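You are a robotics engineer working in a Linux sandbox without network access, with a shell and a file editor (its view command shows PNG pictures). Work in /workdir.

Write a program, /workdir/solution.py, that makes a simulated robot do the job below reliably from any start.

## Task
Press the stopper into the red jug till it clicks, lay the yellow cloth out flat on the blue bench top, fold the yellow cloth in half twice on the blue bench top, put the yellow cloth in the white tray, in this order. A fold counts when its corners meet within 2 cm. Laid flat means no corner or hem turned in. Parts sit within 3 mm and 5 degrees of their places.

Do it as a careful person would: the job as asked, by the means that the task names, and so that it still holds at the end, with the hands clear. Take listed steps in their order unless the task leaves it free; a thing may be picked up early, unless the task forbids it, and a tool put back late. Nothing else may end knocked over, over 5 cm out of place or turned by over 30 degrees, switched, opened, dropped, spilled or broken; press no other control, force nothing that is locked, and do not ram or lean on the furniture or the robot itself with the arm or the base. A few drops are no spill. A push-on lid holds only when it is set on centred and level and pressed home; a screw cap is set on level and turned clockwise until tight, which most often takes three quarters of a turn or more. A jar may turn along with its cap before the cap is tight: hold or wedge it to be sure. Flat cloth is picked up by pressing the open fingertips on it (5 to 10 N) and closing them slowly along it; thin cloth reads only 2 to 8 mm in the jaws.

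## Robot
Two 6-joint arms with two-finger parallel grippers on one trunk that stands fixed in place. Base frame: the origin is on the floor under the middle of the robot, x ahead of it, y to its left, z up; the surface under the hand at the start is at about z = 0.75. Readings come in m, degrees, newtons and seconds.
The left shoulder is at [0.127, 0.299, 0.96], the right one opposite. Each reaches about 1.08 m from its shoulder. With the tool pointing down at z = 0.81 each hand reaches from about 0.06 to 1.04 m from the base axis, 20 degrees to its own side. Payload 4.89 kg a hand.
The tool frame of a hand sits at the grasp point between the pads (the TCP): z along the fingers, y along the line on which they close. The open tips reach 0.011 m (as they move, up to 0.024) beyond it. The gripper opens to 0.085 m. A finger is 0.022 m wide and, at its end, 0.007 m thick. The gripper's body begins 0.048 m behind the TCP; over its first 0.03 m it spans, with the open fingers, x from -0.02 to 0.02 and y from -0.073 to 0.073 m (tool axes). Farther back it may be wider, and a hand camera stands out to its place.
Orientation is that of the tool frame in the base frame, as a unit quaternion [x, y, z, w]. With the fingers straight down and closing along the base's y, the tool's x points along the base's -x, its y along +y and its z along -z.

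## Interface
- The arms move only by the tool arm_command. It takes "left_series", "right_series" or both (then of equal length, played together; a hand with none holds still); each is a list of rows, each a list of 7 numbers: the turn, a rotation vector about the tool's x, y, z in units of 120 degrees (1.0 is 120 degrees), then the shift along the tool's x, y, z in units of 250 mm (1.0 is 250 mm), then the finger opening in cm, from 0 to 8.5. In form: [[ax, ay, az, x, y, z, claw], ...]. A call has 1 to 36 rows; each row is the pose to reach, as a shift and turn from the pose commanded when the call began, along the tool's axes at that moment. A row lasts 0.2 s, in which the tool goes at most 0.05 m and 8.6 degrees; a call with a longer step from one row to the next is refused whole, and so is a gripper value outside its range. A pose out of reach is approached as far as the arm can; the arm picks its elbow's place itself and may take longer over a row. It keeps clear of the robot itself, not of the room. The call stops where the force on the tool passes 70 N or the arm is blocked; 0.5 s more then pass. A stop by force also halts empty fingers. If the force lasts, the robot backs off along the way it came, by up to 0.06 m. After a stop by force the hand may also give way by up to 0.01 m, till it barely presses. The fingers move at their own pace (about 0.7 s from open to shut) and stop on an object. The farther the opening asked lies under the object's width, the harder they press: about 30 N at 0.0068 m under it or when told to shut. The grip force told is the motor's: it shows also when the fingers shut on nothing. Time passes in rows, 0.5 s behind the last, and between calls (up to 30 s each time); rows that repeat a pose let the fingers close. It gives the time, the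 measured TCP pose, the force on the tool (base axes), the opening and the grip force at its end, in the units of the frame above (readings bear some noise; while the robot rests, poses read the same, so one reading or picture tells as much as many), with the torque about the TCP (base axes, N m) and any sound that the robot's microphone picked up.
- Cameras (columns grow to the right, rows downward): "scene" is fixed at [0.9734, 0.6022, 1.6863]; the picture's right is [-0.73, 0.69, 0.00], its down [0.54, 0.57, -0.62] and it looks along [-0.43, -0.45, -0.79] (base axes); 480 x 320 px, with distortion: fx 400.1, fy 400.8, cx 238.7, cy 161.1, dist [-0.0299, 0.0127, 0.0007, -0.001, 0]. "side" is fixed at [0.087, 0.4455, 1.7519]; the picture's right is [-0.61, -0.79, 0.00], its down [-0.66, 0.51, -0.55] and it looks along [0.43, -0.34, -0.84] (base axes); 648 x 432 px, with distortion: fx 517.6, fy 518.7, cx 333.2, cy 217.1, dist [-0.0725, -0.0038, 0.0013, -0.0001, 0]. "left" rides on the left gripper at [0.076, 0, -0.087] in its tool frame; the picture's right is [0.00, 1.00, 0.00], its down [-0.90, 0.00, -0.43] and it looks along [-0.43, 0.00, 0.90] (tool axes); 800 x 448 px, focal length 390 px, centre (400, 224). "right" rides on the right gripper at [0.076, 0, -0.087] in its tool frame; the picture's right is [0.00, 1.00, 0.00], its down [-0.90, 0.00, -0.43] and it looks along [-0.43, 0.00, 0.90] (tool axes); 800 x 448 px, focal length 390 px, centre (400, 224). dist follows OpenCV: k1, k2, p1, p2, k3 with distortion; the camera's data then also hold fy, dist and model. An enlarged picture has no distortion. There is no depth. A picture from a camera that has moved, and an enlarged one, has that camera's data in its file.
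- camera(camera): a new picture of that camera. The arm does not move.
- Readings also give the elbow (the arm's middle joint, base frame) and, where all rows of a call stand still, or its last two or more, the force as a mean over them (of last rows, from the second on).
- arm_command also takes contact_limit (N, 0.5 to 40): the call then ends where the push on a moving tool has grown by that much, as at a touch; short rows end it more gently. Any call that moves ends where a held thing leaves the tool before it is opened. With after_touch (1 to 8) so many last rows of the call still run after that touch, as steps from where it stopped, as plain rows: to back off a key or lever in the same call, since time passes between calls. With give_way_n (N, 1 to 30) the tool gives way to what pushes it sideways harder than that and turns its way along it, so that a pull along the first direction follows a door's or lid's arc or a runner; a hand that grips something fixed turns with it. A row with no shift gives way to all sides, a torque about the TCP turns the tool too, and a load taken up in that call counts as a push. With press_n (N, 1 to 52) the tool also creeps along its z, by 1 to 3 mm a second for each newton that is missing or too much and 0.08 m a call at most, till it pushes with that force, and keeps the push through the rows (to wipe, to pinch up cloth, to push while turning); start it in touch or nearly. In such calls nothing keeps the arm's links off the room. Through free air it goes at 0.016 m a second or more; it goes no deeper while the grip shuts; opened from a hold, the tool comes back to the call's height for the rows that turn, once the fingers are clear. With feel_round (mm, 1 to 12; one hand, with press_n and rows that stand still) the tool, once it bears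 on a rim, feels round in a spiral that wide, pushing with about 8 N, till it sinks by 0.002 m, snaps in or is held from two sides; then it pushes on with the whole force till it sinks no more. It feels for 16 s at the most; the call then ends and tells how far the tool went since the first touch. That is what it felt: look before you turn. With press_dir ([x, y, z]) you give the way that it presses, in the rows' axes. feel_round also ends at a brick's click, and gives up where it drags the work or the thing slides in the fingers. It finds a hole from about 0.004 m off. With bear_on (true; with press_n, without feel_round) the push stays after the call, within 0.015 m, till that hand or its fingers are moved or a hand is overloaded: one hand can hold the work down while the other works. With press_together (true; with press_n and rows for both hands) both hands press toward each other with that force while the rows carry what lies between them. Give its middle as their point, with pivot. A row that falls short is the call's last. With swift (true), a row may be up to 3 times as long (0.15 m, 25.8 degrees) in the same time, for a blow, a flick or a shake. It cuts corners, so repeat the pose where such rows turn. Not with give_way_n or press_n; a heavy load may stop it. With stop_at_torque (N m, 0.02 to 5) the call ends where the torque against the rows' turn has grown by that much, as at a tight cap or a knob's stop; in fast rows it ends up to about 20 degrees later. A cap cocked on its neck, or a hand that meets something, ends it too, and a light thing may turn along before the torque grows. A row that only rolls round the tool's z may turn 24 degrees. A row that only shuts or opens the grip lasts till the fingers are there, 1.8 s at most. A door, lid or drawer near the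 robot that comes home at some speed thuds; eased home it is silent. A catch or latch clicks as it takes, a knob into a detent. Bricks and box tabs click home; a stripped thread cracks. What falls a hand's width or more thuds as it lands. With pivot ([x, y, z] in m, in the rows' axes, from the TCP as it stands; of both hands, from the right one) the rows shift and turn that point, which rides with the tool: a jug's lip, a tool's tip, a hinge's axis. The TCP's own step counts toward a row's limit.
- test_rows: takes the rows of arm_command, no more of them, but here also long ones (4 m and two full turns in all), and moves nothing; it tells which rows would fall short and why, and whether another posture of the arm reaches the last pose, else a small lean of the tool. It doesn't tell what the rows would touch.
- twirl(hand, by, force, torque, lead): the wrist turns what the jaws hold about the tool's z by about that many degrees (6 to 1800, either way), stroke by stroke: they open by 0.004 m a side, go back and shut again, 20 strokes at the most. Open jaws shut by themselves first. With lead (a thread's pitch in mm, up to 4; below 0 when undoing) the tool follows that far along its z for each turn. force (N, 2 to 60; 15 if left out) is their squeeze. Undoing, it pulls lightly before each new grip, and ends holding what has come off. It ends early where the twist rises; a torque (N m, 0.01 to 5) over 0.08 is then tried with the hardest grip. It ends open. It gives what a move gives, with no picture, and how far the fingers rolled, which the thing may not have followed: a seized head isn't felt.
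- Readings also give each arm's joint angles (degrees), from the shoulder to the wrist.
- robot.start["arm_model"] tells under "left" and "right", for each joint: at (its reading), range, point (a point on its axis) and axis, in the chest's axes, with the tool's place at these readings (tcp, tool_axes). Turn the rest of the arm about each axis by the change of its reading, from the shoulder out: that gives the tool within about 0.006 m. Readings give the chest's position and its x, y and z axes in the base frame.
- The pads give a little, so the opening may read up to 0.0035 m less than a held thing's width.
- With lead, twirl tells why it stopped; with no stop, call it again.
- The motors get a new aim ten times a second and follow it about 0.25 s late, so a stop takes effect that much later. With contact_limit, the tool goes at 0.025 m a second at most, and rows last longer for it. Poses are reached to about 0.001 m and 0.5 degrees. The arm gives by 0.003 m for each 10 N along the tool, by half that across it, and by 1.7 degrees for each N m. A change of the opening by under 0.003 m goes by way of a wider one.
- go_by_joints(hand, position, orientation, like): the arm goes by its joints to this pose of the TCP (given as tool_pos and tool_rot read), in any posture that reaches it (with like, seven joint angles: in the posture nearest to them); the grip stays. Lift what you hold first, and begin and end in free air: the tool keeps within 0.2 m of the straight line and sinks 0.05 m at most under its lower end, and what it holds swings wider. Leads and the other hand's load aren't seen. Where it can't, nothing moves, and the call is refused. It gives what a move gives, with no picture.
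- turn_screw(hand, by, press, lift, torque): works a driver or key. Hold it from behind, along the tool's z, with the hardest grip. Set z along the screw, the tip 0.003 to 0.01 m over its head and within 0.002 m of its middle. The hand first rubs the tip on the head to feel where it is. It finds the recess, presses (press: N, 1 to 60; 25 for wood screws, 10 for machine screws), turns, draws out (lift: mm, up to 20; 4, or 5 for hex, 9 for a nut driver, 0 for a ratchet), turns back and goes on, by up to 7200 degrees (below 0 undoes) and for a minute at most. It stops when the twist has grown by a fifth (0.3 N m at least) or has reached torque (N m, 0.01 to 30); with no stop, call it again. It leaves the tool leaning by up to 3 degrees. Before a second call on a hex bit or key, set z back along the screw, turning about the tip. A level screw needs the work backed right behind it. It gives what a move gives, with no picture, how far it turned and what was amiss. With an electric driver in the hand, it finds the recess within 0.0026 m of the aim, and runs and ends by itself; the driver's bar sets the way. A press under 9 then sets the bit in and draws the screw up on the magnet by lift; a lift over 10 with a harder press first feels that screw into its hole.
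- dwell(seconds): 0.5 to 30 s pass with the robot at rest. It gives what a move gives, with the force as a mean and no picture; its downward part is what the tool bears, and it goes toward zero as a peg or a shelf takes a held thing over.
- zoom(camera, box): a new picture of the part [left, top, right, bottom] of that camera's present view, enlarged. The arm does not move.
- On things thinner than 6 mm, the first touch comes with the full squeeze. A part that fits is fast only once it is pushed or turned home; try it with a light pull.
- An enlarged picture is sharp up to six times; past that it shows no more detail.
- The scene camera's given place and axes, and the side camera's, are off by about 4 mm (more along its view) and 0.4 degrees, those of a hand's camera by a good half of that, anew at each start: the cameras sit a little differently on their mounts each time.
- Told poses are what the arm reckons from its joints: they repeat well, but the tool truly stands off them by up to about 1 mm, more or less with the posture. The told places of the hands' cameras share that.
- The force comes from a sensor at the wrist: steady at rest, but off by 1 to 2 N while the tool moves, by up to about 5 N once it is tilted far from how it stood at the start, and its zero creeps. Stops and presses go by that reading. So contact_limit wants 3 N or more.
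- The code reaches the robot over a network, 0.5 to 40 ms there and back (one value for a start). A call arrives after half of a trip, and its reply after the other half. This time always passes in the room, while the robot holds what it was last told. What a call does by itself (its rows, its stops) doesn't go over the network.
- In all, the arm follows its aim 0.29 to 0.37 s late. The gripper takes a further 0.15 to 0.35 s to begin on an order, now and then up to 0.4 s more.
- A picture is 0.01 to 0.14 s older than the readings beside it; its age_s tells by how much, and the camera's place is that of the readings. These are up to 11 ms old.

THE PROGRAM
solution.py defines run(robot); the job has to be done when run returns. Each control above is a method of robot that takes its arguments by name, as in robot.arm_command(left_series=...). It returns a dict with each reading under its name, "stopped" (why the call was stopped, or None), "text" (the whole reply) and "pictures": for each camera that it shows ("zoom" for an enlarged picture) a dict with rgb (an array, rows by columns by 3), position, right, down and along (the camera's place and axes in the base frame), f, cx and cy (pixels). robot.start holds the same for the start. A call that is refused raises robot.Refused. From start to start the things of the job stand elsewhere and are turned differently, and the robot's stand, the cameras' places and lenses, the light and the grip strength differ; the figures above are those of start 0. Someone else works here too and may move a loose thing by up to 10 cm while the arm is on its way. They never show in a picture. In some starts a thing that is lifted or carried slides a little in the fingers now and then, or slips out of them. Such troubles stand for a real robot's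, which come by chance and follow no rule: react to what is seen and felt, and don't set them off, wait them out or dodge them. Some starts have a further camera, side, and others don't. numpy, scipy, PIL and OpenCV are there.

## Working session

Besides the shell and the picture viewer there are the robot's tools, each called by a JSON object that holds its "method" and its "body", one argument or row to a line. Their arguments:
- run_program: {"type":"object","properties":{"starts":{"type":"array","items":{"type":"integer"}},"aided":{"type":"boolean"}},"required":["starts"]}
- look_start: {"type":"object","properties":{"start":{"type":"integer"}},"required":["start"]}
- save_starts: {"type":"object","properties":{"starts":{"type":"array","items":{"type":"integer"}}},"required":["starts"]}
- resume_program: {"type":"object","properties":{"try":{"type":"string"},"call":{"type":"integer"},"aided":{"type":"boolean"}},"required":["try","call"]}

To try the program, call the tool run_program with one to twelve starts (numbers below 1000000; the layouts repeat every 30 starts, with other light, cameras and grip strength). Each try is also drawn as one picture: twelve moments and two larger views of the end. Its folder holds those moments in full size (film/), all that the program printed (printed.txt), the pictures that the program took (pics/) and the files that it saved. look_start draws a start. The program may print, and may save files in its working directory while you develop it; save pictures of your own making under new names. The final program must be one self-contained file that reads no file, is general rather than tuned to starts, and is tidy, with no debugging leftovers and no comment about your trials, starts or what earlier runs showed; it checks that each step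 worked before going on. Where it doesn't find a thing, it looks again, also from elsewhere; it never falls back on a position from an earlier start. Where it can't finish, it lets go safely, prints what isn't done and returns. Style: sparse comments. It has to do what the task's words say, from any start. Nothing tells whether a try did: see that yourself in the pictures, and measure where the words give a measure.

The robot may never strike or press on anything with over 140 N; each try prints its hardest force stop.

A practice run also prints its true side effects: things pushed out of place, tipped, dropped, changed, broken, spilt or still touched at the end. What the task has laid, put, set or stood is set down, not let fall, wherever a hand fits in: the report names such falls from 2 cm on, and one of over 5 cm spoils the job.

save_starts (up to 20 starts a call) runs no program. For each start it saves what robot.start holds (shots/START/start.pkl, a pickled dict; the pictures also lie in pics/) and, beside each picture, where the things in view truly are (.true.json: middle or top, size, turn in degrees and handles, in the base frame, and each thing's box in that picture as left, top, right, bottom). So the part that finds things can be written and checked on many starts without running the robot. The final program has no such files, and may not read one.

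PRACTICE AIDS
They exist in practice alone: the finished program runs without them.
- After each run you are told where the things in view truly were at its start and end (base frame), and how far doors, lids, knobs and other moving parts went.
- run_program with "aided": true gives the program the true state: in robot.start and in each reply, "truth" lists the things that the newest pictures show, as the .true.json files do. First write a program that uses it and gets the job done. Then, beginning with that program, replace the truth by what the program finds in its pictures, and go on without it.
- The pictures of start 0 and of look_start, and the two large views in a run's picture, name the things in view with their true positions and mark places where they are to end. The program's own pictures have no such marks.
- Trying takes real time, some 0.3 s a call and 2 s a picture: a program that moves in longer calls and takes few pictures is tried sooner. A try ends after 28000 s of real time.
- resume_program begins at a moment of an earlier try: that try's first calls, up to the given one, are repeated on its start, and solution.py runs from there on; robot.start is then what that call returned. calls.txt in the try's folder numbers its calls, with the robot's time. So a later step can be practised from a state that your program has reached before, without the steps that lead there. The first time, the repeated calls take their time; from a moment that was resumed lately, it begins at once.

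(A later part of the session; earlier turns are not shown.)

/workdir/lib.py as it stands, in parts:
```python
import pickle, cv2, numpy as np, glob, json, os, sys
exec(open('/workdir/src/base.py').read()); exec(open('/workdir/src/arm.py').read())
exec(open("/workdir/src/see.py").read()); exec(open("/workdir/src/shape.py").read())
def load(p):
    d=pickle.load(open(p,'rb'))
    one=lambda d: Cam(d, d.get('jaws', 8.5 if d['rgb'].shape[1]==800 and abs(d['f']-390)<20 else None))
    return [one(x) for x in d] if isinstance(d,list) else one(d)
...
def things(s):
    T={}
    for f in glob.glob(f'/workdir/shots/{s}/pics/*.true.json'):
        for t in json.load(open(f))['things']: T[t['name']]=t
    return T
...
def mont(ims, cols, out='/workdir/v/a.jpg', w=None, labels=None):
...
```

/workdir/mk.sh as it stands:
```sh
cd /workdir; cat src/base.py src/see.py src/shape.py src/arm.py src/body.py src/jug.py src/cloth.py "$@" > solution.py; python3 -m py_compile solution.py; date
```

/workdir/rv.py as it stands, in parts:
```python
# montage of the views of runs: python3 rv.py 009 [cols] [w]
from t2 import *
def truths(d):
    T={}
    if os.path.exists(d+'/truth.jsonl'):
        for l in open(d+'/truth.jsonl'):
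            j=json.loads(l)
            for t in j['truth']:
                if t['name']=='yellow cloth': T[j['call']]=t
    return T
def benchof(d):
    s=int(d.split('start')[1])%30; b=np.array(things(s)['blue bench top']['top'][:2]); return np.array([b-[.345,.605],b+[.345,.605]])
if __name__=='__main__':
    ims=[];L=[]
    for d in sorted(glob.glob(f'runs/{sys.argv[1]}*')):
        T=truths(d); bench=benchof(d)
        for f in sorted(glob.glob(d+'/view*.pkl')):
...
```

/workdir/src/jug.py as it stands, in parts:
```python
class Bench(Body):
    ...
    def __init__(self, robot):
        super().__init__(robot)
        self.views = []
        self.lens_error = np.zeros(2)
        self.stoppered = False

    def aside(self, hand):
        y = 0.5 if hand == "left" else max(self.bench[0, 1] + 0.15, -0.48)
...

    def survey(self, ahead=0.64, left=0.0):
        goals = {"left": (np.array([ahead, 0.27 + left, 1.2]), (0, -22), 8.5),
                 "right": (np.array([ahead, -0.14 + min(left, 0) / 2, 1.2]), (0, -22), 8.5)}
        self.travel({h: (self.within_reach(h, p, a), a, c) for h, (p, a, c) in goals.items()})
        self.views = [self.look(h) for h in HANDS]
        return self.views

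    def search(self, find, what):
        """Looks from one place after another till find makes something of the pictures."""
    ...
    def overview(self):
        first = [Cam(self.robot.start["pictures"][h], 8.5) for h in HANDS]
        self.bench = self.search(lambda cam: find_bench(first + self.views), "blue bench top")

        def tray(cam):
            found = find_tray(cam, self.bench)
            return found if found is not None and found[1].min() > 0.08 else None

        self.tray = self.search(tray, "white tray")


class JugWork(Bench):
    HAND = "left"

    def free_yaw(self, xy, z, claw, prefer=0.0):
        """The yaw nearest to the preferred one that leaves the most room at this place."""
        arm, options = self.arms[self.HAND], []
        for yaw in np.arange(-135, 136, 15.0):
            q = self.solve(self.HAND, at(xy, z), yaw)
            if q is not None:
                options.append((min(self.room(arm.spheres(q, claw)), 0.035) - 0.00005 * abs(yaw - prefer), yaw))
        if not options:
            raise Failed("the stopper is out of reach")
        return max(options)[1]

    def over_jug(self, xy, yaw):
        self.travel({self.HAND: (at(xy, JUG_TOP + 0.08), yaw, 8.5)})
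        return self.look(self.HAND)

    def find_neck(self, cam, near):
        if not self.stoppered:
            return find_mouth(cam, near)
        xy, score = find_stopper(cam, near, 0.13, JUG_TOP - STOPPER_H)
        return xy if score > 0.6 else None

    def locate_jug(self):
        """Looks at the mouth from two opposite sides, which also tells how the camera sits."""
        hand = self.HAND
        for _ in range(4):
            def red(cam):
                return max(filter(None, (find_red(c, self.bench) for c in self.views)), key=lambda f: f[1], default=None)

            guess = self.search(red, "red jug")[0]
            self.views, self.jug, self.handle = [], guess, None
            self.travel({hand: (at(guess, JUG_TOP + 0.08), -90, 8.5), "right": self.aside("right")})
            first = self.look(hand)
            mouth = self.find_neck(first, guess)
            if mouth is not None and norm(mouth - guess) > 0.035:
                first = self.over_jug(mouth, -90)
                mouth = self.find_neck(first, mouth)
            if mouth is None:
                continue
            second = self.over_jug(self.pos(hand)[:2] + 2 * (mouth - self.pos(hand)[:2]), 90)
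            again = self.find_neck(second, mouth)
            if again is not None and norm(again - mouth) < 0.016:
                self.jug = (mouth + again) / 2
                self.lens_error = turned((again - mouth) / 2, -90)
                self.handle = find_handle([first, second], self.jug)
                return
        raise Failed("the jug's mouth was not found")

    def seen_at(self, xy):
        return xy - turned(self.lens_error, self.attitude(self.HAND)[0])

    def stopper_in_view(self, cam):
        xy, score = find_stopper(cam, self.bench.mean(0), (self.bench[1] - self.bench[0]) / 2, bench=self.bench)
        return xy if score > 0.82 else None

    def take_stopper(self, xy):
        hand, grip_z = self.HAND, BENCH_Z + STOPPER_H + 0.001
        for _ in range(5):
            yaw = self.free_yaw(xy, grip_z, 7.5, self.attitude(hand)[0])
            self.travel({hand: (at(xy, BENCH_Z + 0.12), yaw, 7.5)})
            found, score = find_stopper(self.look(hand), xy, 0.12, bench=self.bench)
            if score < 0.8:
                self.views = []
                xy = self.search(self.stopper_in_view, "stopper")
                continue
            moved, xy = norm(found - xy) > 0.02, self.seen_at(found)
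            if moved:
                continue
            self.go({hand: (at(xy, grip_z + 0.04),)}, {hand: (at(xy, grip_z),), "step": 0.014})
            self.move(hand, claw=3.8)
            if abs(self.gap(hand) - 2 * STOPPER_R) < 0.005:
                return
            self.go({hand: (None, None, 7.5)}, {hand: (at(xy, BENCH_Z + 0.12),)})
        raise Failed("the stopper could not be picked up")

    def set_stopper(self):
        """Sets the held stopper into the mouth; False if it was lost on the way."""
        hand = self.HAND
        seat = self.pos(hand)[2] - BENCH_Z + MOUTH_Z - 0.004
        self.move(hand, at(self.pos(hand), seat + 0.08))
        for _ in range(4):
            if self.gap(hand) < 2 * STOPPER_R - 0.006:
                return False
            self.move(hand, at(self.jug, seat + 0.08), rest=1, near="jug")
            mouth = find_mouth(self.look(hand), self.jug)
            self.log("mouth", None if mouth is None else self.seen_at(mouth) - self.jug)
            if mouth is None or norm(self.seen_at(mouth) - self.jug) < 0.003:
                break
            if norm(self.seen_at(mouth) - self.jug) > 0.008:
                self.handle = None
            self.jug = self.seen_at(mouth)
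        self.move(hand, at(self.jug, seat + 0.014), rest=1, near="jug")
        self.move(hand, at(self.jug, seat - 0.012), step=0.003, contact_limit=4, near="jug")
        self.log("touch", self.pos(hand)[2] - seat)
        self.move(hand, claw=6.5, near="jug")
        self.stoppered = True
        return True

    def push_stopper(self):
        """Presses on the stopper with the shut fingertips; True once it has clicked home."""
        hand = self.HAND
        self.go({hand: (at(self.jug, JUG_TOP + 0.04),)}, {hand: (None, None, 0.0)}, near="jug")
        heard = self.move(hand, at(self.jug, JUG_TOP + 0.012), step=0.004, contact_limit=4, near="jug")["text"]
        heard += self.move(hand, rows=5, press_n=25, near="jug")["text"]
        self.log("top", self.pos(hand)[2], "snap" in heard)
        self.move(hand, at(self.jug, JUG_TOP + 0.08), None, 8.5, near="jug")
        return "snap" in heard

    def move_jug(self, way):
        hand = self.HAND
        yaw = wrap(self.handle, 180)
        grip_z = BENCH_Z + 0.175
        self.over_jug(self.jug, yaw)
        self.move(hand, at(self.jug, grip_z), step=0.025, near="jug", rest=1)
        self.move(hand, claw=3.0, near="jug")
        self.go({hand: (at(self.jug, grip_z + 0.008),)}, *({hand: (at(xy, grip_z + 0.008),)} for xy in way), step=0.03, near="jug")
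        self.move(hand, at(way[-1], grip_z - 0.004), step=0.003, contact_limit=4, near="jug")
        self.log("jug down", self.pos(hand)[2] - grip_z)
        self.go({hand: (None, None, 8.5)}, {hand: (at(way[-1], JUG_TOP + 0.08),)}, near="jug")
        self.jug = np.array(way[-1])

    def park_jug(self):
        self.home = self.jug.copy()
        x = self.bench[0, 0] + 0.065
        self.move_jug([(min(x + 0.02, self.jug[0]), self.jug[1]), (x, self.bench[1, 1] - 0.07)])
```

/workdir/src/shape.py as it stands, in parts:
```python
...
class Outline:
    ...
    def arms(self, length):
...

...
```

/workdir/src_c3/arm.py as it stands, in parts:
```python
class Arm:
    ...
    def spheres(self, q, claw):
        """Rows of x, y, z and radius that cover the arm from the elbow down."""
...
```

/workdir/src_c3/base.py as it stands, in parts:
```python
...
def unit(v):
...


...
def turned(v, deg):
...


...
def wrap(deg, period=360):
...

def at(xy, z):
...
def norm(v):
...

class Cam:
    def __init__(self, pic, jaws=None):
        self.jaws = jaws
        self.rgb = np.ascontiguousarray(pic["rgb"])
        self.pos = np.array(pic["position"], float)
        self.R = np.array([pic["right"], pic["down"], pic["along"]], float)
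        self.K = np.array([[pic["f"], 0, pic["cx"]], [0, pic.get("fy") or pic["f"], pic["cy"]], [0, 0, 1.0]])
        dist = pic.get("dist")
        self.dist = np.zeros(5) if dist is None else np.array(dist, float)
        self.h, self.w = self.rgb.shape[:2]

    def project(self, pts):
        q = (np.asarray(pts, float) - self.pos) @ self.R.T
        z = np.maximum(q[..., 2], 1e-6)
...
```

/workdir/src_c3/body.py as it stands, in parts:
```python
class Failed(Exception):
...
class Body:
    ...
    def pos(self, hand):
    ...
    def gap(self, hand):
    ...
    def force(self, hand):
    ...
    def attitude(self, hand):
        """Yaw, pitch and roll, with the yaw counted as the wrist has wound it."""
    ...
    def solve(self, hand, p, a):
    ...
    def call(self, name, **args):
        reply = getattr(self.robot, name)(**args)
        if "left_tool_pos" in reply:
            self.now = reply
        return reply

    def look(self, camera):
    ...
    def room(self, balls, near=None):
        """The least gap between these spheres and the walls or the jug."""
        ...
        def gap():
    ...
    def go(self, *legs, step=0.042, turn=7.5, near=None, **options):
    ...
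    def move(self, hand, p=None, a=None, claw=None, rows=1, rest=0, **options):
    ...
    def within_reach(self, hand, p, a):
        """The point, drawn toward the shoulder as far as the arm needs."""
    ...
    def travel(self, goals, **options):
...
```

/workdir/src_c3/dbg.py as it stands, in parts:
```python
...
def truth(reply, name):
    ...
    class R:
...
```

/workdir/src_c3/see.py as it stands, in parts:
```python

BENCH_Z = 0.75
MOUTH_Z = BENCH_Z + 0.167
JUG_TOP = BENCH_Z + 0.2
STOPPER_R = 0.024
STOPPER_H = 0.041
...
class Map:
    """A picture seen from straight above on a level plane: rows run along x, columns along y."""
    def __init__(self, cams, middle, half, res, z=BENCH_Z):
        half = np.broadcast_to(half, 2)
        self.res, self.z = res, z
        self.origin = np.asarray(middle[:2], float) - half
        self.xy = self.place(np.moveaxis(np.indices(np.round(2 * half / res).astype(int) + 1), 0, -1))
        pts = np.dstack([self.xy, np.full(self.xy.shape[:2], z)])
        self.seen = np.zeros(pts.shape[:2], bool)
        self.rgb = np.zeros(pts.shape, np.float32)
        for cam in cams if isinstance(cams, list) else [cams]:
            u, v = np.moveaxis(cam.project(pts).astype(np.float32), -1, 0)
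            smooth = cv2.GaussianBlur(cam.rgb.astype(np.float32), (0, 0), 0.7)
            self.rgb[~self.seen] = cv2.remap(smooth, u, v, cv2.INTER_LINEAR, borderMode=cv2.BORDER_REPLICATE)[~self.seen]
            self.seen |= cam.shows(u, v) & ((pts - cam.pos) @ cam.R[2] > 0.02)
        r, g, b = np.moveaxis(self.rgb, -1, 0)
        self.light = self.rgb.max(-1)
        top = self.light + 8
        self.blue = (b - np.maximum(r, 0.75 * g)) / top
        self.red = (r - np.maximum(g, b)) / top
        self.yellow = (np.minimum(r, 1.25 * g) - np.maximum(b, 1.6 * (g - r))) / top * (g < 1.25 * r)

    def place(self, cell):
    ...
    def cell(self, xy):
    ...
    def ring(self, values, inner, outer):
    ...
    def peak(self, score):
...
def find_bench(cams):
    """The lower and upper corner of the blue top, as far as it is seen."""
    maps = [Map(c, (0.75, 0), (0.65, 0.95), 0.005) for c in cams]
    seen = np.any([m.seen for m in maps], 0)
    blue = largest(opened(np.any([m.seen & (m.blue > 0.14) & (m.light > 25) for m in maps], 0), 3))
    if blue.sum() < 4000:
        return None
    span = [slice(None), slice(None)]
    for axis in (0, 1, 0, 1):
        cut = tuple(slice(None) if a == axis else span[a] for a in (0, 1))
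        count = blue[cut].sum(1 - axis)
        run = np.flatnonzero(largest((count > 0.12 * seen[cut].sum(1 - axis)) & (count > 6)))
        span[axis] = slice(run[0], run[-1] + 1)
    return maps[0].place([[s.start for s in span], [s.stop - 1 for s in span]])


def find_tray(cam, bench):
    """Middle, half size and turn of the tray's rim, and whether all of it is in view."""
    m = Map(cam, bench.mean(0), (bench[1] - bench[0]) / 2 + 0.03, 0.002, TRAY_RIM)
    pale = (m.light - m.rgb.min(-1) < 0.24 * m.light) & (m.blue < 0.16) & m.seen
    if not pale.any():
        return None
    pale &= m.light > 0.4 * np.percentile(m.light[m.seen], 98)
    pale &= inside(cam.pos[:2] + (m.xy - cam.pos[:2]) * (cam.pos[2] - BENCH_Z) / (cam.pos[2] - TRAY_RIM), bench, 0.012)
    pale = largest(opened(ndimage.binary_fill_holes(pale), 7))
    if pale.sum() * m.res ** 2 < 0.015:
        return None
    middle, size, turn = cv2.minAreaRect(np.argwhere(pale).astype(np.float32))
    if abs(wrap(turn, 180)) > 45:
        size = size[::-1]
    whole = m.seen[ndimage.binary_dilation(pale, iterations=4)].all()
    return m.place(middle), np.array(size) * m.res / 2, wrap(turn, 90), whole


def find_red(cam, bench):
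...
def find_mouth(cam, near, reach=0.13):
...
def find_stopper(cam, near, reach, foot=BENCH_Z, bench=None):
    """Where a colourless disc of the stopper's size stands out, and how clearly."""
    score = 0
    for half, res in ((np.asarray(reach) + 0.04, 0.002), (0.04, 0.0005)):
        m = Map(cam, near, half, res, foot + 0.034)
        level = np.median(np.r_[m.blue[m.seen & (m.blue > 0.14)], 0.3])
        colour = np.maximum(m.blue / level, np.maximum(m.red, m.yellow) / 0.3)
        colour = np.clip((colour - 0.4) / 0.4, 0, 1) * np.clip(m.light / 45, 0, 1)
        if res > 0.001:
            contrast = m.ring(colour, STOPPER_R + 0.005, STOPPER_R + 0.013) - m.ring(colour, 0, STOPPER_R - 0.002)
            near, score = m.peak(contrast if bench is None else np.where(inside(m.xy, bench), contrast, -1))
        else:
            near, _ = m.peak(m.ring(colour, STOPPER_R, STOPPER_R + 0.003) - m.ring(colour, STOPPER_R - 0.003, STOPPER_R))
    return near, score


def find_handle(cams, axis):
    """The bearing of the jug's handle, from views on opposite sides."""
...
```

View /workdir/v/a.jpg

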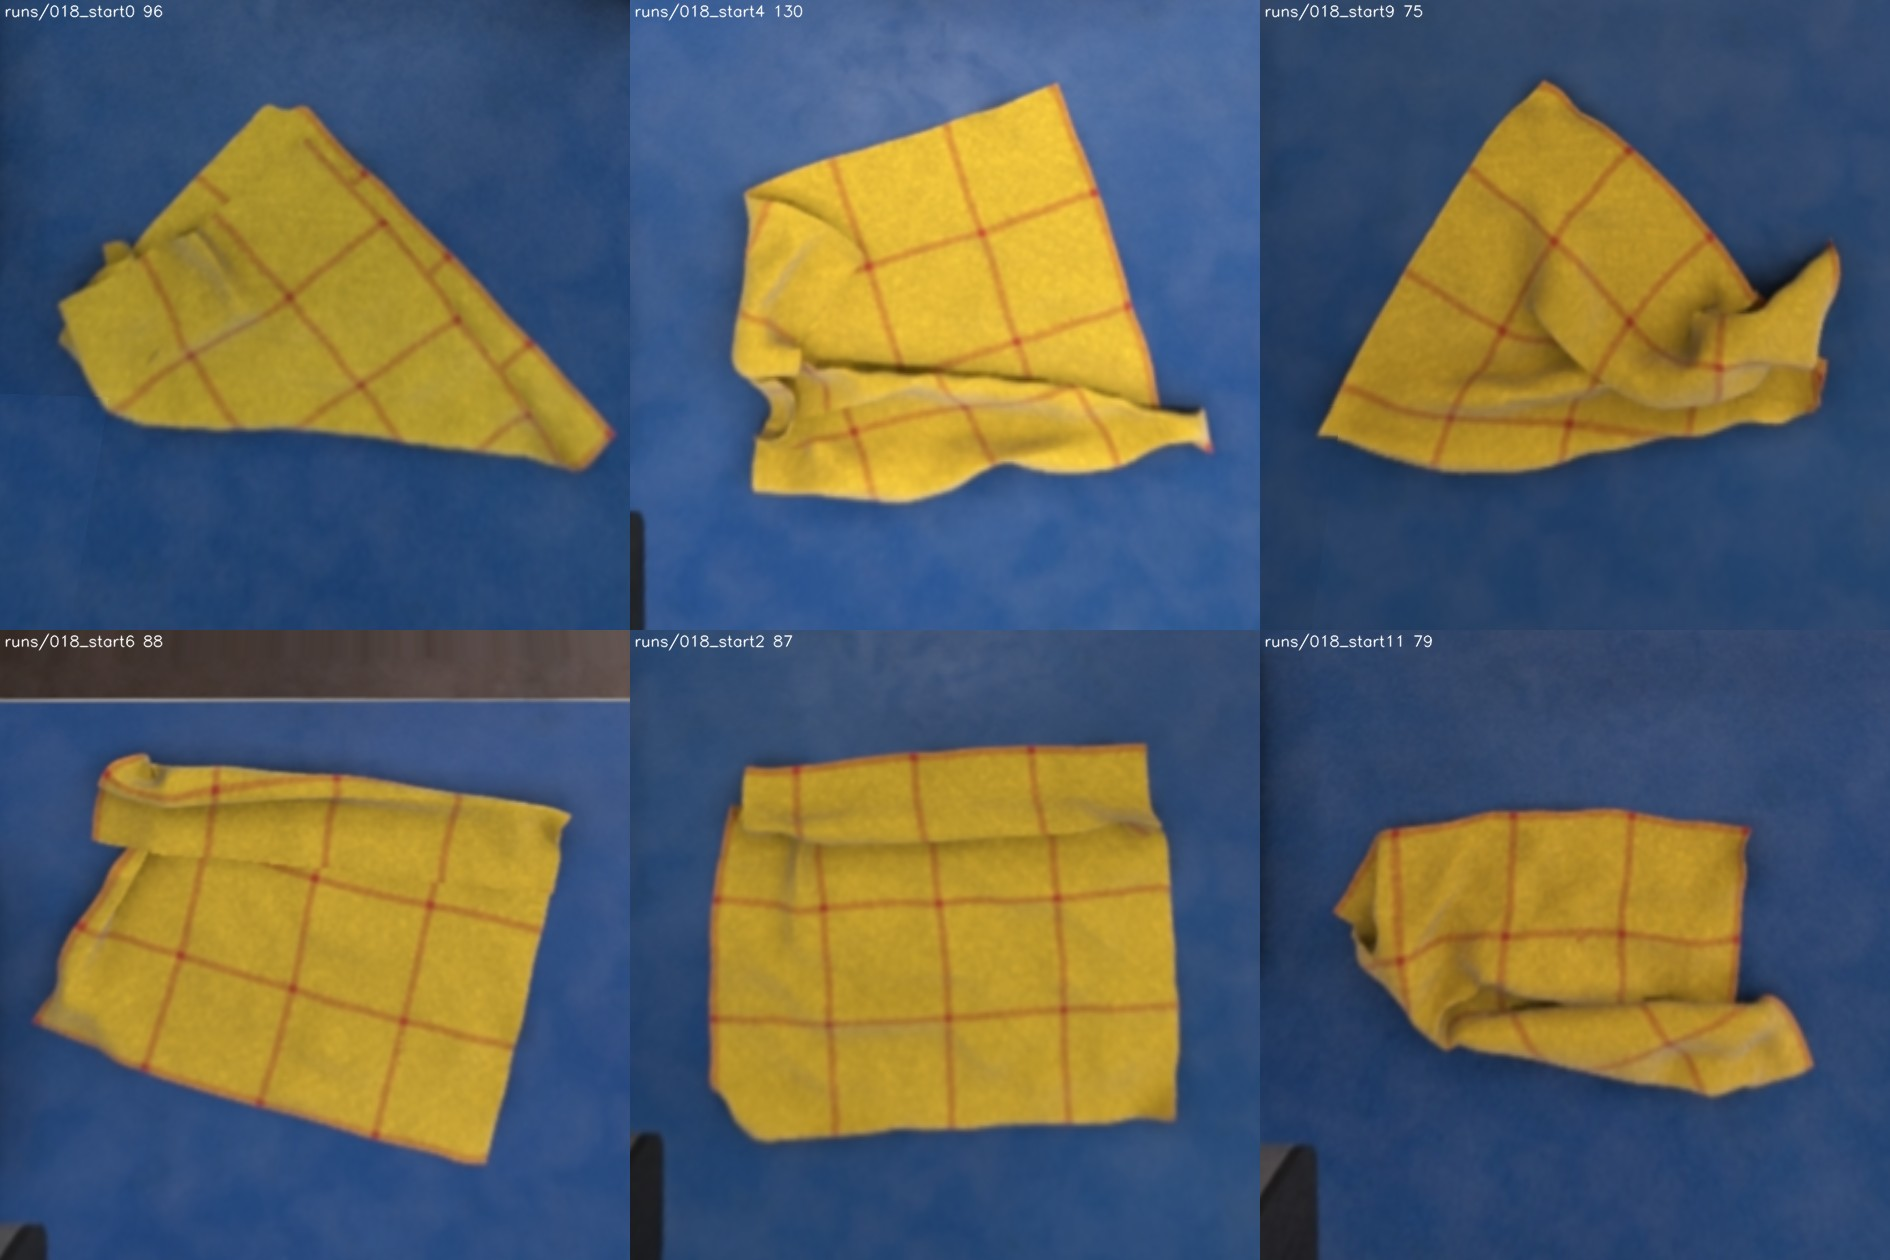

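```bash
cd /workdir && python3 - <<'E'
import glob,json,re,os
n=0
for d in sorted(glob.glob('runs/0*_start*')):
    if not os.path.exists(d+'/log.txt') or not os.path.exists(d+'/truth.jsonl'): continue
    L=open(d+'/log.txt').read().split('\n')
    e=[i for i,l in enumerate(L) if 'jug down' in l]
    if not any(' mouth ' in l for l in L): continue
    n+=1
    e=e[0] if e else len(L)
    ev=[l for l in L[:e] if 'left the tool' in l or 'slid' in l or 'thud' in l]
    T=[json.loads(l) for l in open(d+'/truth.jsonl')]
    gaps=[(int(re.search(r'c(\d+)',l)[1]),float(re.search(r' g(\S+) ',l)[1])) for l in L[:e] if re.search(r' g(\S+) ',l)]
    tops=[l.split('] ')[1] for l in L[:e+1] if re.search(r'\] (touch|top|jug down)',l)]
    bad=[t for t in tops if 'False' in t]
    if ev or bad:
        print(d,[re.sub(r'\s+',' ',l)[:110]+'..'+l[-90:] for l in ev],[t[:16] for t in tops])
        for nm in ('small black stopper','small red jug'):
            last=None
            for j in T:
                for t in j['truth']:
                    if t['name']==nm and j['call']<70:
                        cur=(t['centre'],t['tilt'])
                        if last is None or max(abs(a-b) for a,b in zip(cur[0],last[0]))>0.008 or abs(cur[1]-last[1])>3: print('   ',nm[6:],j['call'],cur,t['yaw']); last=cur
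print(n)
E
```

```text
runs/013_start16 [] ['touch 0.00380000', 'top 0.9752 False', 'jug down 0.00239']
    black stopper 1 ([0.503, 0.412, 0.77], 0) 169.0
    black stopper 12 ([0.503, 0.413, 1.007], 0) 169.0
    black stopper 13 ([0.516, 0.286, 1.007], 0) 169.0
    black stopper 15 ([0.515, 0.286, 0.941], 0) 169.0
    black stopper 16 ([0.515, 0.286, 0.931], 0) 169.0
    black stopper 26 ([0.439, 0.521, 0.936], 0) 169.0
    red jug 1 ([0.525, 0.279, 0.842], 0) 145.0
    red jug 26 ([0.448, 0.513, 0.848], 0) 145.0Traceback (most recent call last):
  File "<stdin>", line 12, in <module>
TypeError: 'NoneType' object is not subscriptable
```

```bash
cd /workdir && cat > t12.py <<'E'
import glob,json,re,os,sys
n=0
for d in sorted(glob.glob(f'runs/{sys.argv[1]}*_start*')):
    if not os.path.exists(d+'/log.txt') or not os.path.exists(d+'/truth.jsonl'): continue
    L=open(d+'/log.txt').read().split('\n')
    e=[i for i,l in enumerate(L) if 'jug down' in l]
    if not any(' mouth ' in l for l in L): continue
    n+=1
    e=e[0] if e else len(L)
    ev=[l for l in L[:e] if 'left the tool' in l or 'slid' in l or 'thud' in l]
    T=[json.loads(l) for l in open(d+'/truth.jsonl')]
    tops=[l.split('] ')[1] for l in L[:e+1] if re.search(r'\] (touch|top|jug down)',l)]
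    bad=[t for t in tops if 'False' in t]
    if ev or bad:
        print(d,[re.sub(r'\s+',' ',l)[:50]+'..'+l[-60:] for l in ev[:2]],[t[:16] for t in tops])
        for nm in ('small black stopper','small red jug'):
            last=None; o=[]
            for j in T:
                for t in j['truth']:
                    if t['name']==nm and j['call']<60:
                        cur=(t['centre'],t['tilt'])
                        if last is None or max(abs(a-b) for a,b in zip(cur[0],last[0]))>0.008 or abs(cur[1]-last[1])>3: o.append(f"c{j['call']}{cur[0]}t{cur[1]}y{t['yaw']:.0f}"); last=cur
            print('   ',nm[6:],*o)
print(n)
E
python3 t12.py 0 | tail -n +4
```

```text
runs/015_start27 [" c23 t35.7 {} l:11 p[0.5414 0.3979 1.0331] a[-0. -.. left the tool; the commanded pose is now the measured one']", " c35 t51.2 {} l:3 p[0.4329 0.2571 1.0242] a[-0. 0... 0.  0.] f[-0.5 -1.   0.2] g0.0848 0.0 ['heard: thud, thud']"] ['touch 0.00209999', 'top 0.9397 False']
    black stopper c1[0.62, 0.488, 0.77]t0y-18 c10[0.669, 0.567, 0.771]t0y-24 c22[0.669, 0.566, 1.014]t1y-24 c23[0.725, 0.358, 0.77]t65y12
    red jug c1[0.444, 0.254, 0.842]t0y153 c35[-0.277, 0.284, 0.106]t50y-154 c36[-0.534, 0.316, 0.03]t90y-77
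runs/018_start0 [" c38 t53.5 {} l:15 p[0.4061 0.3377 0.933 ] a[-22. .. left the tool; the commanded pose is now the measured one']"] ['touch 0.00079999', 'top 0.9751 True', 'jug down -0.0043']
    black stopper c1[0.536, 0.52, 0.77]t0y71 c24[0.537, 0.52, 1.014]t1y71 c25[0.516, 0.294, 1.013]t1y71 c27[0.516, 0.294, 0.948]t1y71 c28[0.516, 0.294, 0.934]t1y71 c38[0.485, 0.3, 0.931]t0y97
    red jug c1[0.506, 0.297, 0.842]t0y-24 c38[0.473, 0.299, 0.842]t0y2
48
```

```bash
cd /workdir && grep -h "small black stopper" runs/015_start27/truth.jsonl | python3 -c "
import sys,json
for l in sys.stdin:
    j=json.loads(l)
    for t in j['truth']:
        if t['name']=='small black stopper' and j['call'] in (23,24,25,30,40,60): print(j['call'],t)
"; ls runs/015_start27/pics | grep png | head -24 | tr '\n' ' '; python3 - <<'E'
from lib import *
import glob
def crop(d,f,p,r=0.05):
    j=json.load(open(f'{d}/pics/{f}.json')); cam=Cam(dict(j,rgb=cv2.imread(f'{d}/pics/{f}.png')[:,:,::-1]))
    u,v=cam.project(np.array(p)); R=cam.K[0,0]*r/norm(np.array(p)-cam.pos)
    return cv2.getRectSubPix(cam.rgb,(int(2*R),int(2*R)),(float(u),float(v))) if 0<u<cam.w and 0<v<cam.h else None
ims=[];L=[]
d='runs/015_start27'
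for f in sorted(glob.glob(d+'/pics/*.png'))[:40]:
    f=os.path.basename(f)[:-4]; p=[0.725,0.358,0.77] if int(f[:3])>22 else [0.669,0.567,0.771] if int(f[:3])>9 else [0.62,0.488,0.77]
    c=crop(d,f,p)
    if c is not None: ims.append(c); L.append(f)
mont(ims[:16],8,w=200,labels=L)
E
```

```text
23 {'name': 'small black stopper', 'centre': [0.725, 0.358, 0.77], 'size': [0.048, 0.048, 0.041], 'yaw': 12.0, 'tilt': 65, 'foot_top_z': [0.733, 0.807]}
24 {'name': 'small black stopper', 'centre': [0.725, 0.359, 0.77], 'size': [0.048, 0.048, 0.041], 'yaw': 11.0, 'tilt': 65, 'foot_top_z': [0.733, 0.807]}
25 {'name': 'small black stopper', 'centre': [0.725, 0.359, 0.77], 'size': [0.048, 0.048, 0.041], 'yaw': 10.0, 'tilt': 65, 'foot_top_z': [0.733, 0.807]}
30 {'name': 'small black stopper', 'centre': [0.725, 0.359, 0.77], 'size': [0.048, 0.048, 0.041], 'yaw': 10.0, 'tilt': 65, 'foot_top_z': [0.733, 0.807]}
40 {'name': 'small black stopper', 'centre': [0.725, 0.359, 0.77], 'size': [0.048, 0.048, 0.041], 'yaw': 10.0, 'tilt': 65, 'foot_top_z': [0.733, 0.807]}
000_left.png 000_right.png 000_scene.png 000_side.png 002_left.png 003_right.png 006_left.png 009_left.png 011_left.png 017_left.png 020_left.png 021_right.png 023_left.png 030_left.png 032_left.png 034_left.png 046_left.png 048_left.png 049_right.png 052_left.png 053_right.png 055_left.png 056_right.png 058_left.png 
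```

View /workdir/v/a.jpg

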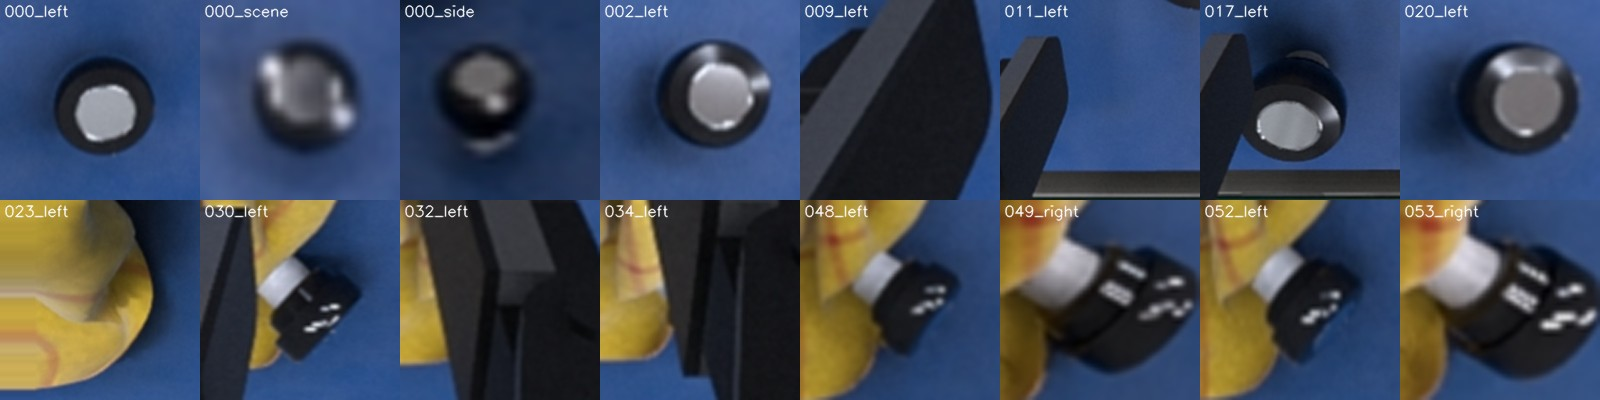

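```bash
cd /workdir && cat > t13.py <<'E'
from rv import *
import re
ims=[];L=[]
for d in sorted(glob.glob(f'runs/{sys.argv[1]}*')):
    if not os.path.exists(d+'/log.txt'): continue
    T=truths(d); lines=open(d+'/log.txt').read().split('\n')
    for k,l in enumerate(lines):
        m=re.match(r'\[\S+ \S+ c(\d+)\] fold False (\S+) \[\s*(\S+)\s+(\S+)\s*\]',l)
        if not m: continue
        way=np.array([float(m[3]),float(m[4])]); c0=int(m[1])
        nx=[re.match(r'\[\S+ \S+ c(\d+)\] view',x) for x in lines[k:]]; nx=[int(x[1]) for x in nx if x]
        if not nx or nx[0] not in T or c0 not in T: continue
        A=np.array(T[c0]['own_corners']); C=np.array(T[nx[0]]['own_corners'])
        pr=min((((0,1),(2,3)),((0,3),(1,2))),key=lambda p:sum(norm(C[a]-C[b]) for a,b in p)); o=[]
        for a,b in pr:
            if C[a,2]<C[b,2]: a,b=b,a
            v=(C[a]-C[b])*1000; o.append(f"across{-v[:2]@way:+.0f} along{v[:2]@turned(way,90):+.0f} z{(C[a,2]-.75)*1000:.0f}/{(C[b,2]-.75)*1000:.0f}")
        print(d[5:],c0,T[c0]['lies_open'],(norm(A-np.roll(A,1,0))*1000).round(),(norm(A[:2]-A[2:])*1000).round(),((A[:,2]-.75)*1000).round(),o)
        cam=load(f'{d}/view{nx[0]:03d}.pkl'); m=Map(cam,C[:,:2].mean(0)+0.08*way,0.21,0.001,0.753); im=np.ascontiguousarray(m.rgb.clip(0,255).astype(np.uint8))
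        for p in C: cv2.circle(im,tuple(int(v) for v in m.cell(p)[::-1]),2,(255,0,255),-1)
        ims.append(im); L.append(d[5:])
mont(ims,5,w=360,labels=L)
E
python3 t13.py 0
```

```text
015_start25 127 1.0 [334. 329. 333. 328.] [470. 466.] [1. 1. 7. 1.] ['across-19 along-11 z7/3', 'across+6 along+9 z6/2']
015_start5 85 0.98 [324. 330. 327. 332.] [463. 465.] [1. 1. 1. 5.] ['across-10 along-6 z1/1', 'across+26 along+19 z14/1']
015_start8 127 0.97 [328. 321. 322. 330.] [467. 452.] [ 1. 22.  2.  3.] ['across-6 along-9 z24/2', 'across+0 along-8 z3/1']
018_start11 117 0.95 [328. 324. 317. 326.] [459. 457.] [5. 5. 1. 1.] ['across+0 along-10 z6/1', 'across+4 along+20 z21/16']
```

View /workdir/v/a.jpg

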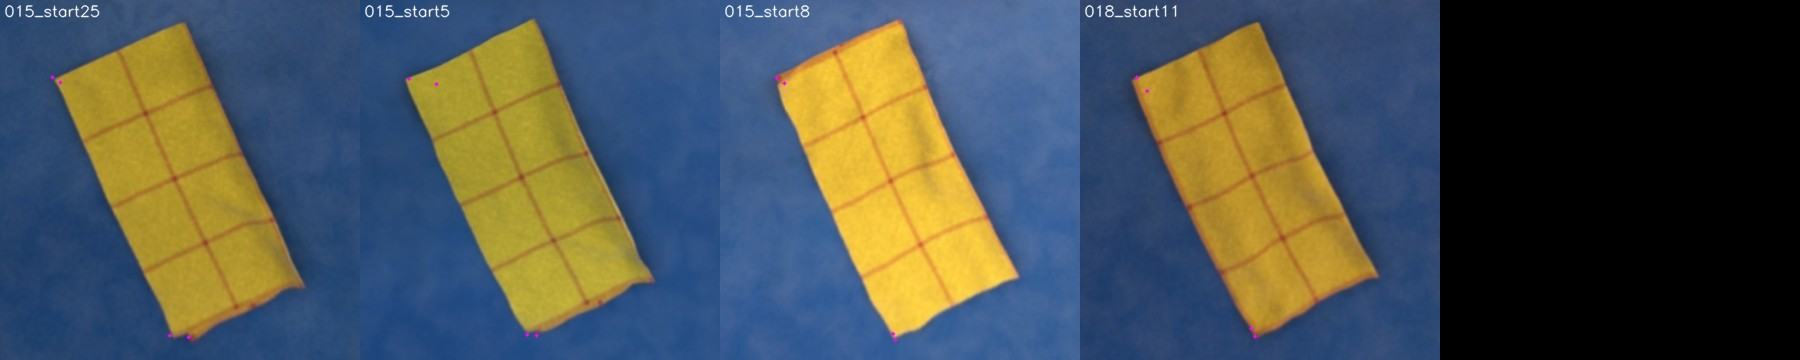

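```bash
cd /workdir && mkdir -p src_c4 && cp src/*.py src_c4/ && python3 - <<'E'
import re
# --- colour: blue relative to the bench's own level in each picture
s=open('src/base.py').read()
s=s.replace('''        self.h, self.w = self.rgb.shape[:2]
''','''        self.h, self.w = self.rgb.shape[:2]
        blue = blueness(cv2.blur(self.rgb, (5, 5))[::4, ::4].astype(np.float32))
        self.bench_blue = np.percentile(blue[blue > 0.2], 60) if (blue > 0.2).mean() > 0.03 else 0.45
''')
s=s.replace('''class Cam:''','''def blueness(rgb):
    r, g, b = np.moveaxis(rgb, -1, 0)
    return (b - np.maximum(r, 0.75 * g)) / (rgb.max(-1) + 8)


class Cam:''')
open('src/base.py','w').write(s.rstrip()+'\n')
s=open('src/see.py').read()
s=s.replace('''        for cam in cams if isinstance(cams, list) else [cams]:
''','''        cams = cams if isinstance(cams, list) else [cams]
        for cam in cams:
''')
s=s.replace('''        self.blue = (b - np.maximum(r, 0.75 * g)) / top
''','''        self.blue = blueness(self.rgb) / cams[0].bench_blue
''')
s=s.replace("(m.blue > 0.14) & (m.light > 25)","(m.blue > 0.62) & (m.light > 25)")
s=s.replace('''    pale = (m.light - m.rgb.min(-1) < 0.24 * m.light) & (m.blue < 0.16) & m.seen
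''','''    pale = (m.light - m.rgb.min(-1) < 0.36 * m.light) & (m.blue < 0.55) & m.seen
''')
s=s.replace('''        level = np.median(np.r_[m.blue[m.seen & (m.blue > 0.14)], 0.3])
''','''        level = np.median(np.r_[m.blue[m.seen & (m.blue > 0.35)], 0.8])
''')
open('src/see.py','w').write(s)
E
cat > t14.py <<'E'
from lib import *
def pic(f):
    j=json.load(open(f[:-3]+'json')); return Cam(dict(j,rgb=cv2.imread(f)[:,:,::-1]),8.5)
seen=set(); E=[];TR=[]
for d in sorted(glob.glob('runs/*_start*'),reverse=True):
    s=int(d.split('start')[1])
    fs=[d+'/pics/'+n+'.png' for n in('000_left','000_right','002_left','003_right')]
    if s in seen or not all(map(os.path.exists,fs)): continue
    cams=[pic(f) for f in fs]
    if abs(cams[2].pos[0]-cams[3].pos[0])>0.06 or cams[2].pos[2]<1.25: continue
    seen.add(s); T=things(s%30); b=np.array(T['blue bench top']['top'][:2]); true=np.array([b-[.345,.605],b+[.345,.605]])
    B=find_bench(cams); e=((B-true).ravel()*1000).round(); E.append(e)
    t=find_tray(cams[3],B); te=None if t is None else np.r_[(t[0]-b-[-.13,-.32])*1000,t[1]*1000,t[2],t[3]].round()
    if t is not None: TR.append(te)
    if np.abs(e[[0,1,3]]).max()>12 or e[2]>10 or te is None or np.abs(te[:2]).max()>9 or np.abs(te[2:4]-115).max()>8: print(d,b,e,te,[round(c.bench_blue,2) for c in cams])
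print(len(E),np.percentile(E,[0,50,100],axis=0),np.percentile(TR,[0,50,100],axis=0))
E
python3 t14.py
```

```text
runs/018_start7 [ 0.725 -0.02 ] [ -5. -15.   5.   0.] [ -2.  -7. 120. 121.   0.   0.] [np.float32(0.48), np.float32(0.48), np.float32(0.47), np.float32(0.47)]
runs/015_start24 [ 0.875 -0.12 ] [   0.   -5. -160.    5.] [-11.  -1. 108. 122.  -1.   0.] [np.float32(0.49), np.float32(0.46), np.float32(0.47), np.float32(0.45)]
runs/006_start54 [ 0.875 -0.12 ] [ -5.  -5. -15.   0.] [-10.   2. 106. 122.   0.   0.] [np.float32(0.45), np.float32(0.48), np.float32(0.45), np.float32(0.47)]
47 [[  -5.  -15. -160.   -5.]
 [   0.    0.    0.    0.]
 [   0.   10.   10.    5.]] [[-11.  -7. 106. 118.  -1.   0.]
 [ -1.   1. 118. 119.   0.   0.]
 [  4.   8. 121. 122.   0.   1.]]
```

```bash
cd /workdir && python3 - <<'E'
s=open('src/jug.py').read()
a=s.index('class JugWork')
head=s[:a].replace('''        self.stoppered = False

''','''
''').replace('''        self.bench = self.search(lambda cam: find_bench(first + self.views), "blue bench top")
''','''        self.bench = self.search(lambda cam: find_bench(first + self.views), "blue bench top")
        self.bench[1, 0] = max(self.bench[1, 0], self.bench[0, 0] + BENCH_DEPTH)
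''')
body='''class JugWork(Bench):
    HAND = "left"

    def __init__(self, robot):
        super().__init__(robot)
        self.stoppered = False
        self.home = None

    def free_yaw(self, xy, z, claw, prefer=0.0):
        """The yaw nearest to the preferred one that leaves the most room at this place."""
        arm, options = self.arms[self.HAND], []
        for yaw in np.arange(-135, 136, 15.0):
            q = self.solve(self.HAND, at(xy, z), yaw)
            if q is not None:
                options.append((min(self.room(arm.spheres(q, claw)), 0.035) - 0.00005 * abs(yaw - prefer), yaw))
        if not options:
            raise Failed("the stopper is out of reach")
        return max(options)[1]

    def seen_at(self, xy):
        return xy - turned(self.lens_error, self.attitude(self.HAND)[0])

    def neck_from(self, xy, yaw):
        """Looks down on the jug: the picture and the neck's place in it. Notes whether the stopper sits there."""
        self.travel({self.HAND: (at(xy, JUG_TOP + 0.08), yaw, 8.5), "right": self.aside("right")})
        cam = self.look(self.HAND)
        mouth = find_mouth(cam, xy)
        knob, score = find_stopper(cam, xy, 0.13, JUG_TOP - STOPPER_H)
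        self.stoppered = mouth is None and score > 0.6
        self.log("neck", mouth, knob, score)
        return cam, knob if self.stoppered else mouth

    def locate_jug(self):
        """Looks at the neck from two opposite sides, which also tells how the camera sits."""
        def red(cam):
            return max(filter(None, (find_red(c, self.bench) for c in self.views)), key=lambda f: f[1], default=None)

        for _ in range(4):
            guess = self.search(red, "red jug")[0]
            self.views, self.jug, self.handle = [], guess, None
            first, neck = self.neck_from(guess, -90)
            if neck is not None and norm(neck - guess) > 0.035:
                first, neck = self.neck_from(neck, -90)
            if neck is None:
                continue
            second, again = self.neck_from(2 * neck - self.pos(self.HAND)[:2], 90)
            if again is not None and norm(again - neck) < 0.016:
                self.jug = (neck + again) / 2
                self.lens_error = turned((again - neck) / 2, -90)
                self.handle = find_handle([first, second], self.jug)
                return
        raise Failed("the jug's mouth was not found")

    def check_jug(self):
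        """Ends above the jug, lined up with its handle, and sure of where it stands."""
        for _ in range(3):
            if self.handle is not None:
                neck = self.neck_from(self.jug, wrap(self.handle, 180))[1]
                if neck is not None and norm(self.seen_at(neck) - self.jug) < 0.008:
                    self.jug = self.seen_at(neck)
                    return
            self.views = []
            self.locate_jug()
        raise Failed("the jug was not found again")

    def stopper_in_view(self, cam):
        xy, score = find_stopper(cam, self.bench.mean(0), (self.bench[1] - self.bench[0]) / 2, bench=self.bench)
        return xy if score > 0.82 and (self.jug is None or norm(xy - self.jug) > 0.05) else None

    def take_stopper(self, xy):
        hand, grip_z = self.HAND, BENCH_Z + STOPPER_H + 0.001
        for _ in range(6):
            if xy is None:
                self.views = []
                xy = self.search(self.stopper_in_view, "stopper")
            yaw = self.free_yaw(xy, grip_z, 7.5, self.attitude(hand)[0])
            self.travel({hand: (at(xy, BENCH_Z + 0.12), yaw, 7.5)})
            found, score = find_stopper(self.look(hand), xy, 0.12, bench=self.bench)
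            if score < 0.8:
                xy = None
                continue
            moved, xy = norm(found - xy) > 0.02, self.seen_at(found)
            if moved:
                continue
            self.go({hand: (at(xy, grip_z + 0.04),)}, {hand: (at(xy, grip_z),), "step": 0.014})
            self.move(hand, claw=3.8)
            if abs(self.gap(hand) - 2 * STOPPER_R) < 0.005:
                return
            self.go({hand: (None, None, 7.5)}, {hand: (at(xy, BENCH_Z + 0.12),)})
        raise Failed("the stopper could not be picked up")

    def set_stopper(self):
        """Sets the held stopper into the mouth; False if it was lost on the way."""
        hand = self.HAND
        seat = self.pos(hand)[2] - BENCH_Z + MOUTH_Z - 0.004
        self.move(hand, at(self.pos(hand), seat + 0.08))
        for _ in range(5):
            if self.gap(hand) > 2 * STOPPER_R - 0.006:
                self.move(hand, at(self.jug, seat + 0.08), rest=1, near="jug")
            if self.gap(hand) < 2 * STOPPER_R - 0.006:
                return False
            mouth = find_mouth(self.look(hand), self.jug)
            self.log("mouth", None if mouth is None else self.seen_at(mouth) - self.jug)
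            if mouth is None:
                self.views = []
                self.jug, self.handle = self.search(lambda cam: find_red(cam, self.bench), "red jug")[0], None
                continue
            off, self.jug = norm(self.seen_at(mouth) - self.jug), self.seen_at(mouth)
            if off > 0.008:
                self.handle = None
            if off < 0.003:
                break
        else:
            raise Failed("the jug's mouth was not found")
        self.move(hand, at(self.jug, seat + 0.022), rest=1, near="jug")
        self.move(hand, at(self.jug, seat - 0.018), step=0.003, contact_limit=4, near="jug")
        self.log("touch", self.pos(hand)[2] - seat)
        if self.pos(hand)[2] > seat + 0.007:
            self.move(hand, rows=3, press_n=8, feel_round=4, near="jug")
        self.move(hand, claw=6.5, near="jug")
        self.move(hand, at(self.jug, JUG_TOP + 0.08), near="jug")
        return True

    def push_stopper(self):
        """Presses on the stopper with the shut fingertips; True if it has clicked home."""
        hand = self.HAND
        self.move(hand, at(self.jug, JUG_TOP + 0.045), None, 0.0, rest=3, near="jug")
        self.move(hand, at(self.jug, JUG_TOP + 0.018), step=0.004, contact_limit=4, near="jug")
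        if self.force(hand)[2] > 1 or self.now["stopped"]:
            self.move(hand, rows=5, press_n=25, near="jug")
        home = abs(self.pos(hand)[2] - JUG_TOP - 0.025) < 0.0015
        self.log("top", self.pos(hand)[2], self.clicked)
        self.move(hand, at(self.jug, JUG_TOP + 0.08), near="jug")
        return self.clicked or home

    def stopper_jug(self):
        xy = self.search(self.stopper_in_view, "stopper")
        self.locate_jug()
        for _ in range(5):
            if not self.stoppered:
                self.take_stopper(xy)
                xy, self.clicked = None, False
                self.set_stopper()
            self.check_jug()
            if self.stoppered and self.push_stopper():
                return
        raise Failed("the stopper did not click home")

    def shift_jug(self, goal, handle=None):
        """Carries the jug just above the bench, along its front edge, till it is seen to stand at the goal."""
        hand, grip_z = self.HAND, BENCH_Z + 0.175
        for _ in range(5):
            self.check_jug()
            self.home = self.home or (self.jug, self.handle)
            turn = 0 if handle is None else wrap(handle - self.handle)
            if norm(self.jug - goal) < 0.015 and abs(turn) < 12:
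                return
            lane = np.array([self.bench[0, 0] + 0.085, min(self.jug[1], goal[1])])
            lane[0] = min(lane[0], max(self.jug[0], goal[0]))
            way = [lane, goal] if abs(self.jug[1] - goal[1]) > 0.05 else [goal]
            yaw = self.attitude(hand)[0] + turn
            self.move(hand, at(self.jug, grip_z), None, 8.5, step=0.025, near="jug", rest=1)
            self.move(hand, claw=3.0, near="jug")
            self.go({hand: (at(self.jug, grip_z + 0.006),)}, *({hand: (at(xy, grip_z + 0.006), yaw)} for xy in way), step=0.024, near="jug")
            held = not self.now["stopped"] and self.gap(hand) > 0.04
            if held:
                self.move(hand, at(goal, grip_z - 0.004), step=0.003, contact_limit=4, near="jug")
            self.log("jug down", held, self.pos(hand)[2] - grip_z)
            self.jug, self.handle = self.pos(hand)[:2], self.handle + turn if held else None
            self.go({hand: (None, None, 8.5)}, {hand: (at(self.jug, JUG_TOP + 0.08),)}, near="jug")
        raise Failed("the jug could not be moved")

    def park_jug(self):
        self.shift_jug(np.array([self.bench[0, 0] + 0.065, self.bench[1, 1] - 0.07]))

    def return_jug(self):
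        if self.home:
            self.shift_jug(*self.home)
'''
head=head.replace('''(self.within_reach(h, p, a), a, c) for h''','''(self.within_reach(h, p, a), a, c) for h''').replace("(0, -22), 8.5),\n                 \"right\"","(0, -22), None),\n                 \"right\"")
open('src/jug.py','w').write(head+body)
s=open('src/see.py').read()
s=s.replace("BENCH_Z = 0.75\n","BENCH_Z = 0.75\nBENCH_DEPTH = 0.67\n")
open('src/see.py','w').write(s)
s=open('src/body.py').read()
s=s.replace('''        self.handle = None

''','''        self.handle = None
        self.clicked = False

''',1).replace('''            self.now = reply
''','''            self.now = reply
        self.clicked |= "snap" in reply["text"] or "click" in reply["text"]
''')
open('src/body.py','w').write(s)
E
grep -h -o "heard: [a-z, ]*" runs/*/log.txt | sort | uniq -c; sed -n 1,42p src/jug.py
cat > t15.py <<'E'
from lib import *
import re
def pic(f):
    j=json.load(open(f[:-3]+'json')); return Cam(dict(j,rgb=cv2.imread(f)[:,:,::-1]),8.5)
O={0:[],1:[]}
for d in sorted(glob.glob('runs/01[3-8]_start*')):
    if not os.path.exists(d+'/truth.jsonl'): continue
    T={}
    for l in open(d+'/truth.jsonl'):
        j=json.loads(l)
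        if j['call']<45: T[j['call']]={t['name']:t for t in j['truth']}
    for f in sorted(glob.glob(d+'/pics/0[0-3]*_left.png')):
        j=json.load(open(f[:-3]+'json'))
        if abs(j['position'][2]-1.117)>0.002 or abs(j['along'][2]+0.9)>0.01: continue
        cam=pic(f); tcp=cam.pos[:2]+0.076*unit(cam.R[2][:2])
        m=Map(cam,tcp,0.13,0.001,MOUTH_Z); red=np.clip(m.red,0,.5)/.5
        _,ms=m.peak(m.ring(red,0.016,0.024)-m.ring(red,0,0.014)); xy,ss=find_stopper(cam,tcp,0.13,JUG_TOP-STOPPER_H)
        O[int(f[-12:-9])>24].append((round(ms,2),round(ss,2),round(norm(xy-tcp),3)))
for k in O: print(k,len(O[k]),np.percentile(O[k],[0,5,50,95,100],axis=0).T)
E
python3 t15.py
```

```text
     48 heard: snap
      1 heard: thud
      1 heard: thud, thud


class Bench(Body):
    """Finds the things on the bench."""

    def __init__(self, robot):
        super().__init__(robot)
        self.views = []
        self.lens_error = np.zeros(2)

    def aside(self, hand):
        y = 0.5 if hand == "left" else max(self.bench[0, 1] + 0.15, -0.48)
        return np.array([0.46, y, JUG_TOP + 0.11]), (0, 0, 0), 8.5

    def survey(self, ahead=0.64, left=0.0):
        goals = {"left": (np.array([ahead, 0.27 + left, 1.2]), (0, -22), None),
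                 "right": (np.array([ahead, -0.14 + min(left, 0) / 2, 1.2]), (0, -22), 8.5)}
        self.travel({h: (self.within_reach(h, p, a), a, c) for h, (p, a, c) in goals.items()})
        self.views = [self.look(h) for h in HANDS]
        return self.views

    def search(self, find, what):
        """Looks from one place after another till find makes something of the pictures."""
        for place in (None, (0.64, 0), (0.52, 0.13), (0.76, 0.1), (0.52, -0.12), (0.76, -0.1)):
            try:
                views = self.views if place is None else self.survey(*place)
            except Unsafe:
                continue
            for cam in views:
                found = find(cam)
                if found is not None:
                    return found
        raise Failed(f"the {what} was not found")

    def overview(self):
        first = [Cam(self.robot.start["pictures"][h], 8.5) for h in HANDS]
        self.bench = self.search(lambda cam: find_bench(first + self.views), "blue bench top")
        self.bench[1, 0] = max(self.bench[1, 0], self.bench[0, 0] + BENCH_DEPTH)

        def tray(cam):
            found = find_tray(cam, self.bench)
            return found if found is not None and found[1].min() > 0.08 else None
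0 108 [[0.6   0.634 0.76  0.87  0.89 ]
 [0.22  0.353 0.52  0.66  0.68 ]
 [0.018 0.068 0.109 0.16  0.164]]
1 33 [[0.3   0.3   0.33  0.364 0.37 ]
 [0.93  0.936 0.96  0.98  0.98 ]
 [0.001 0.001 0.002 0.004 0.005]]
```

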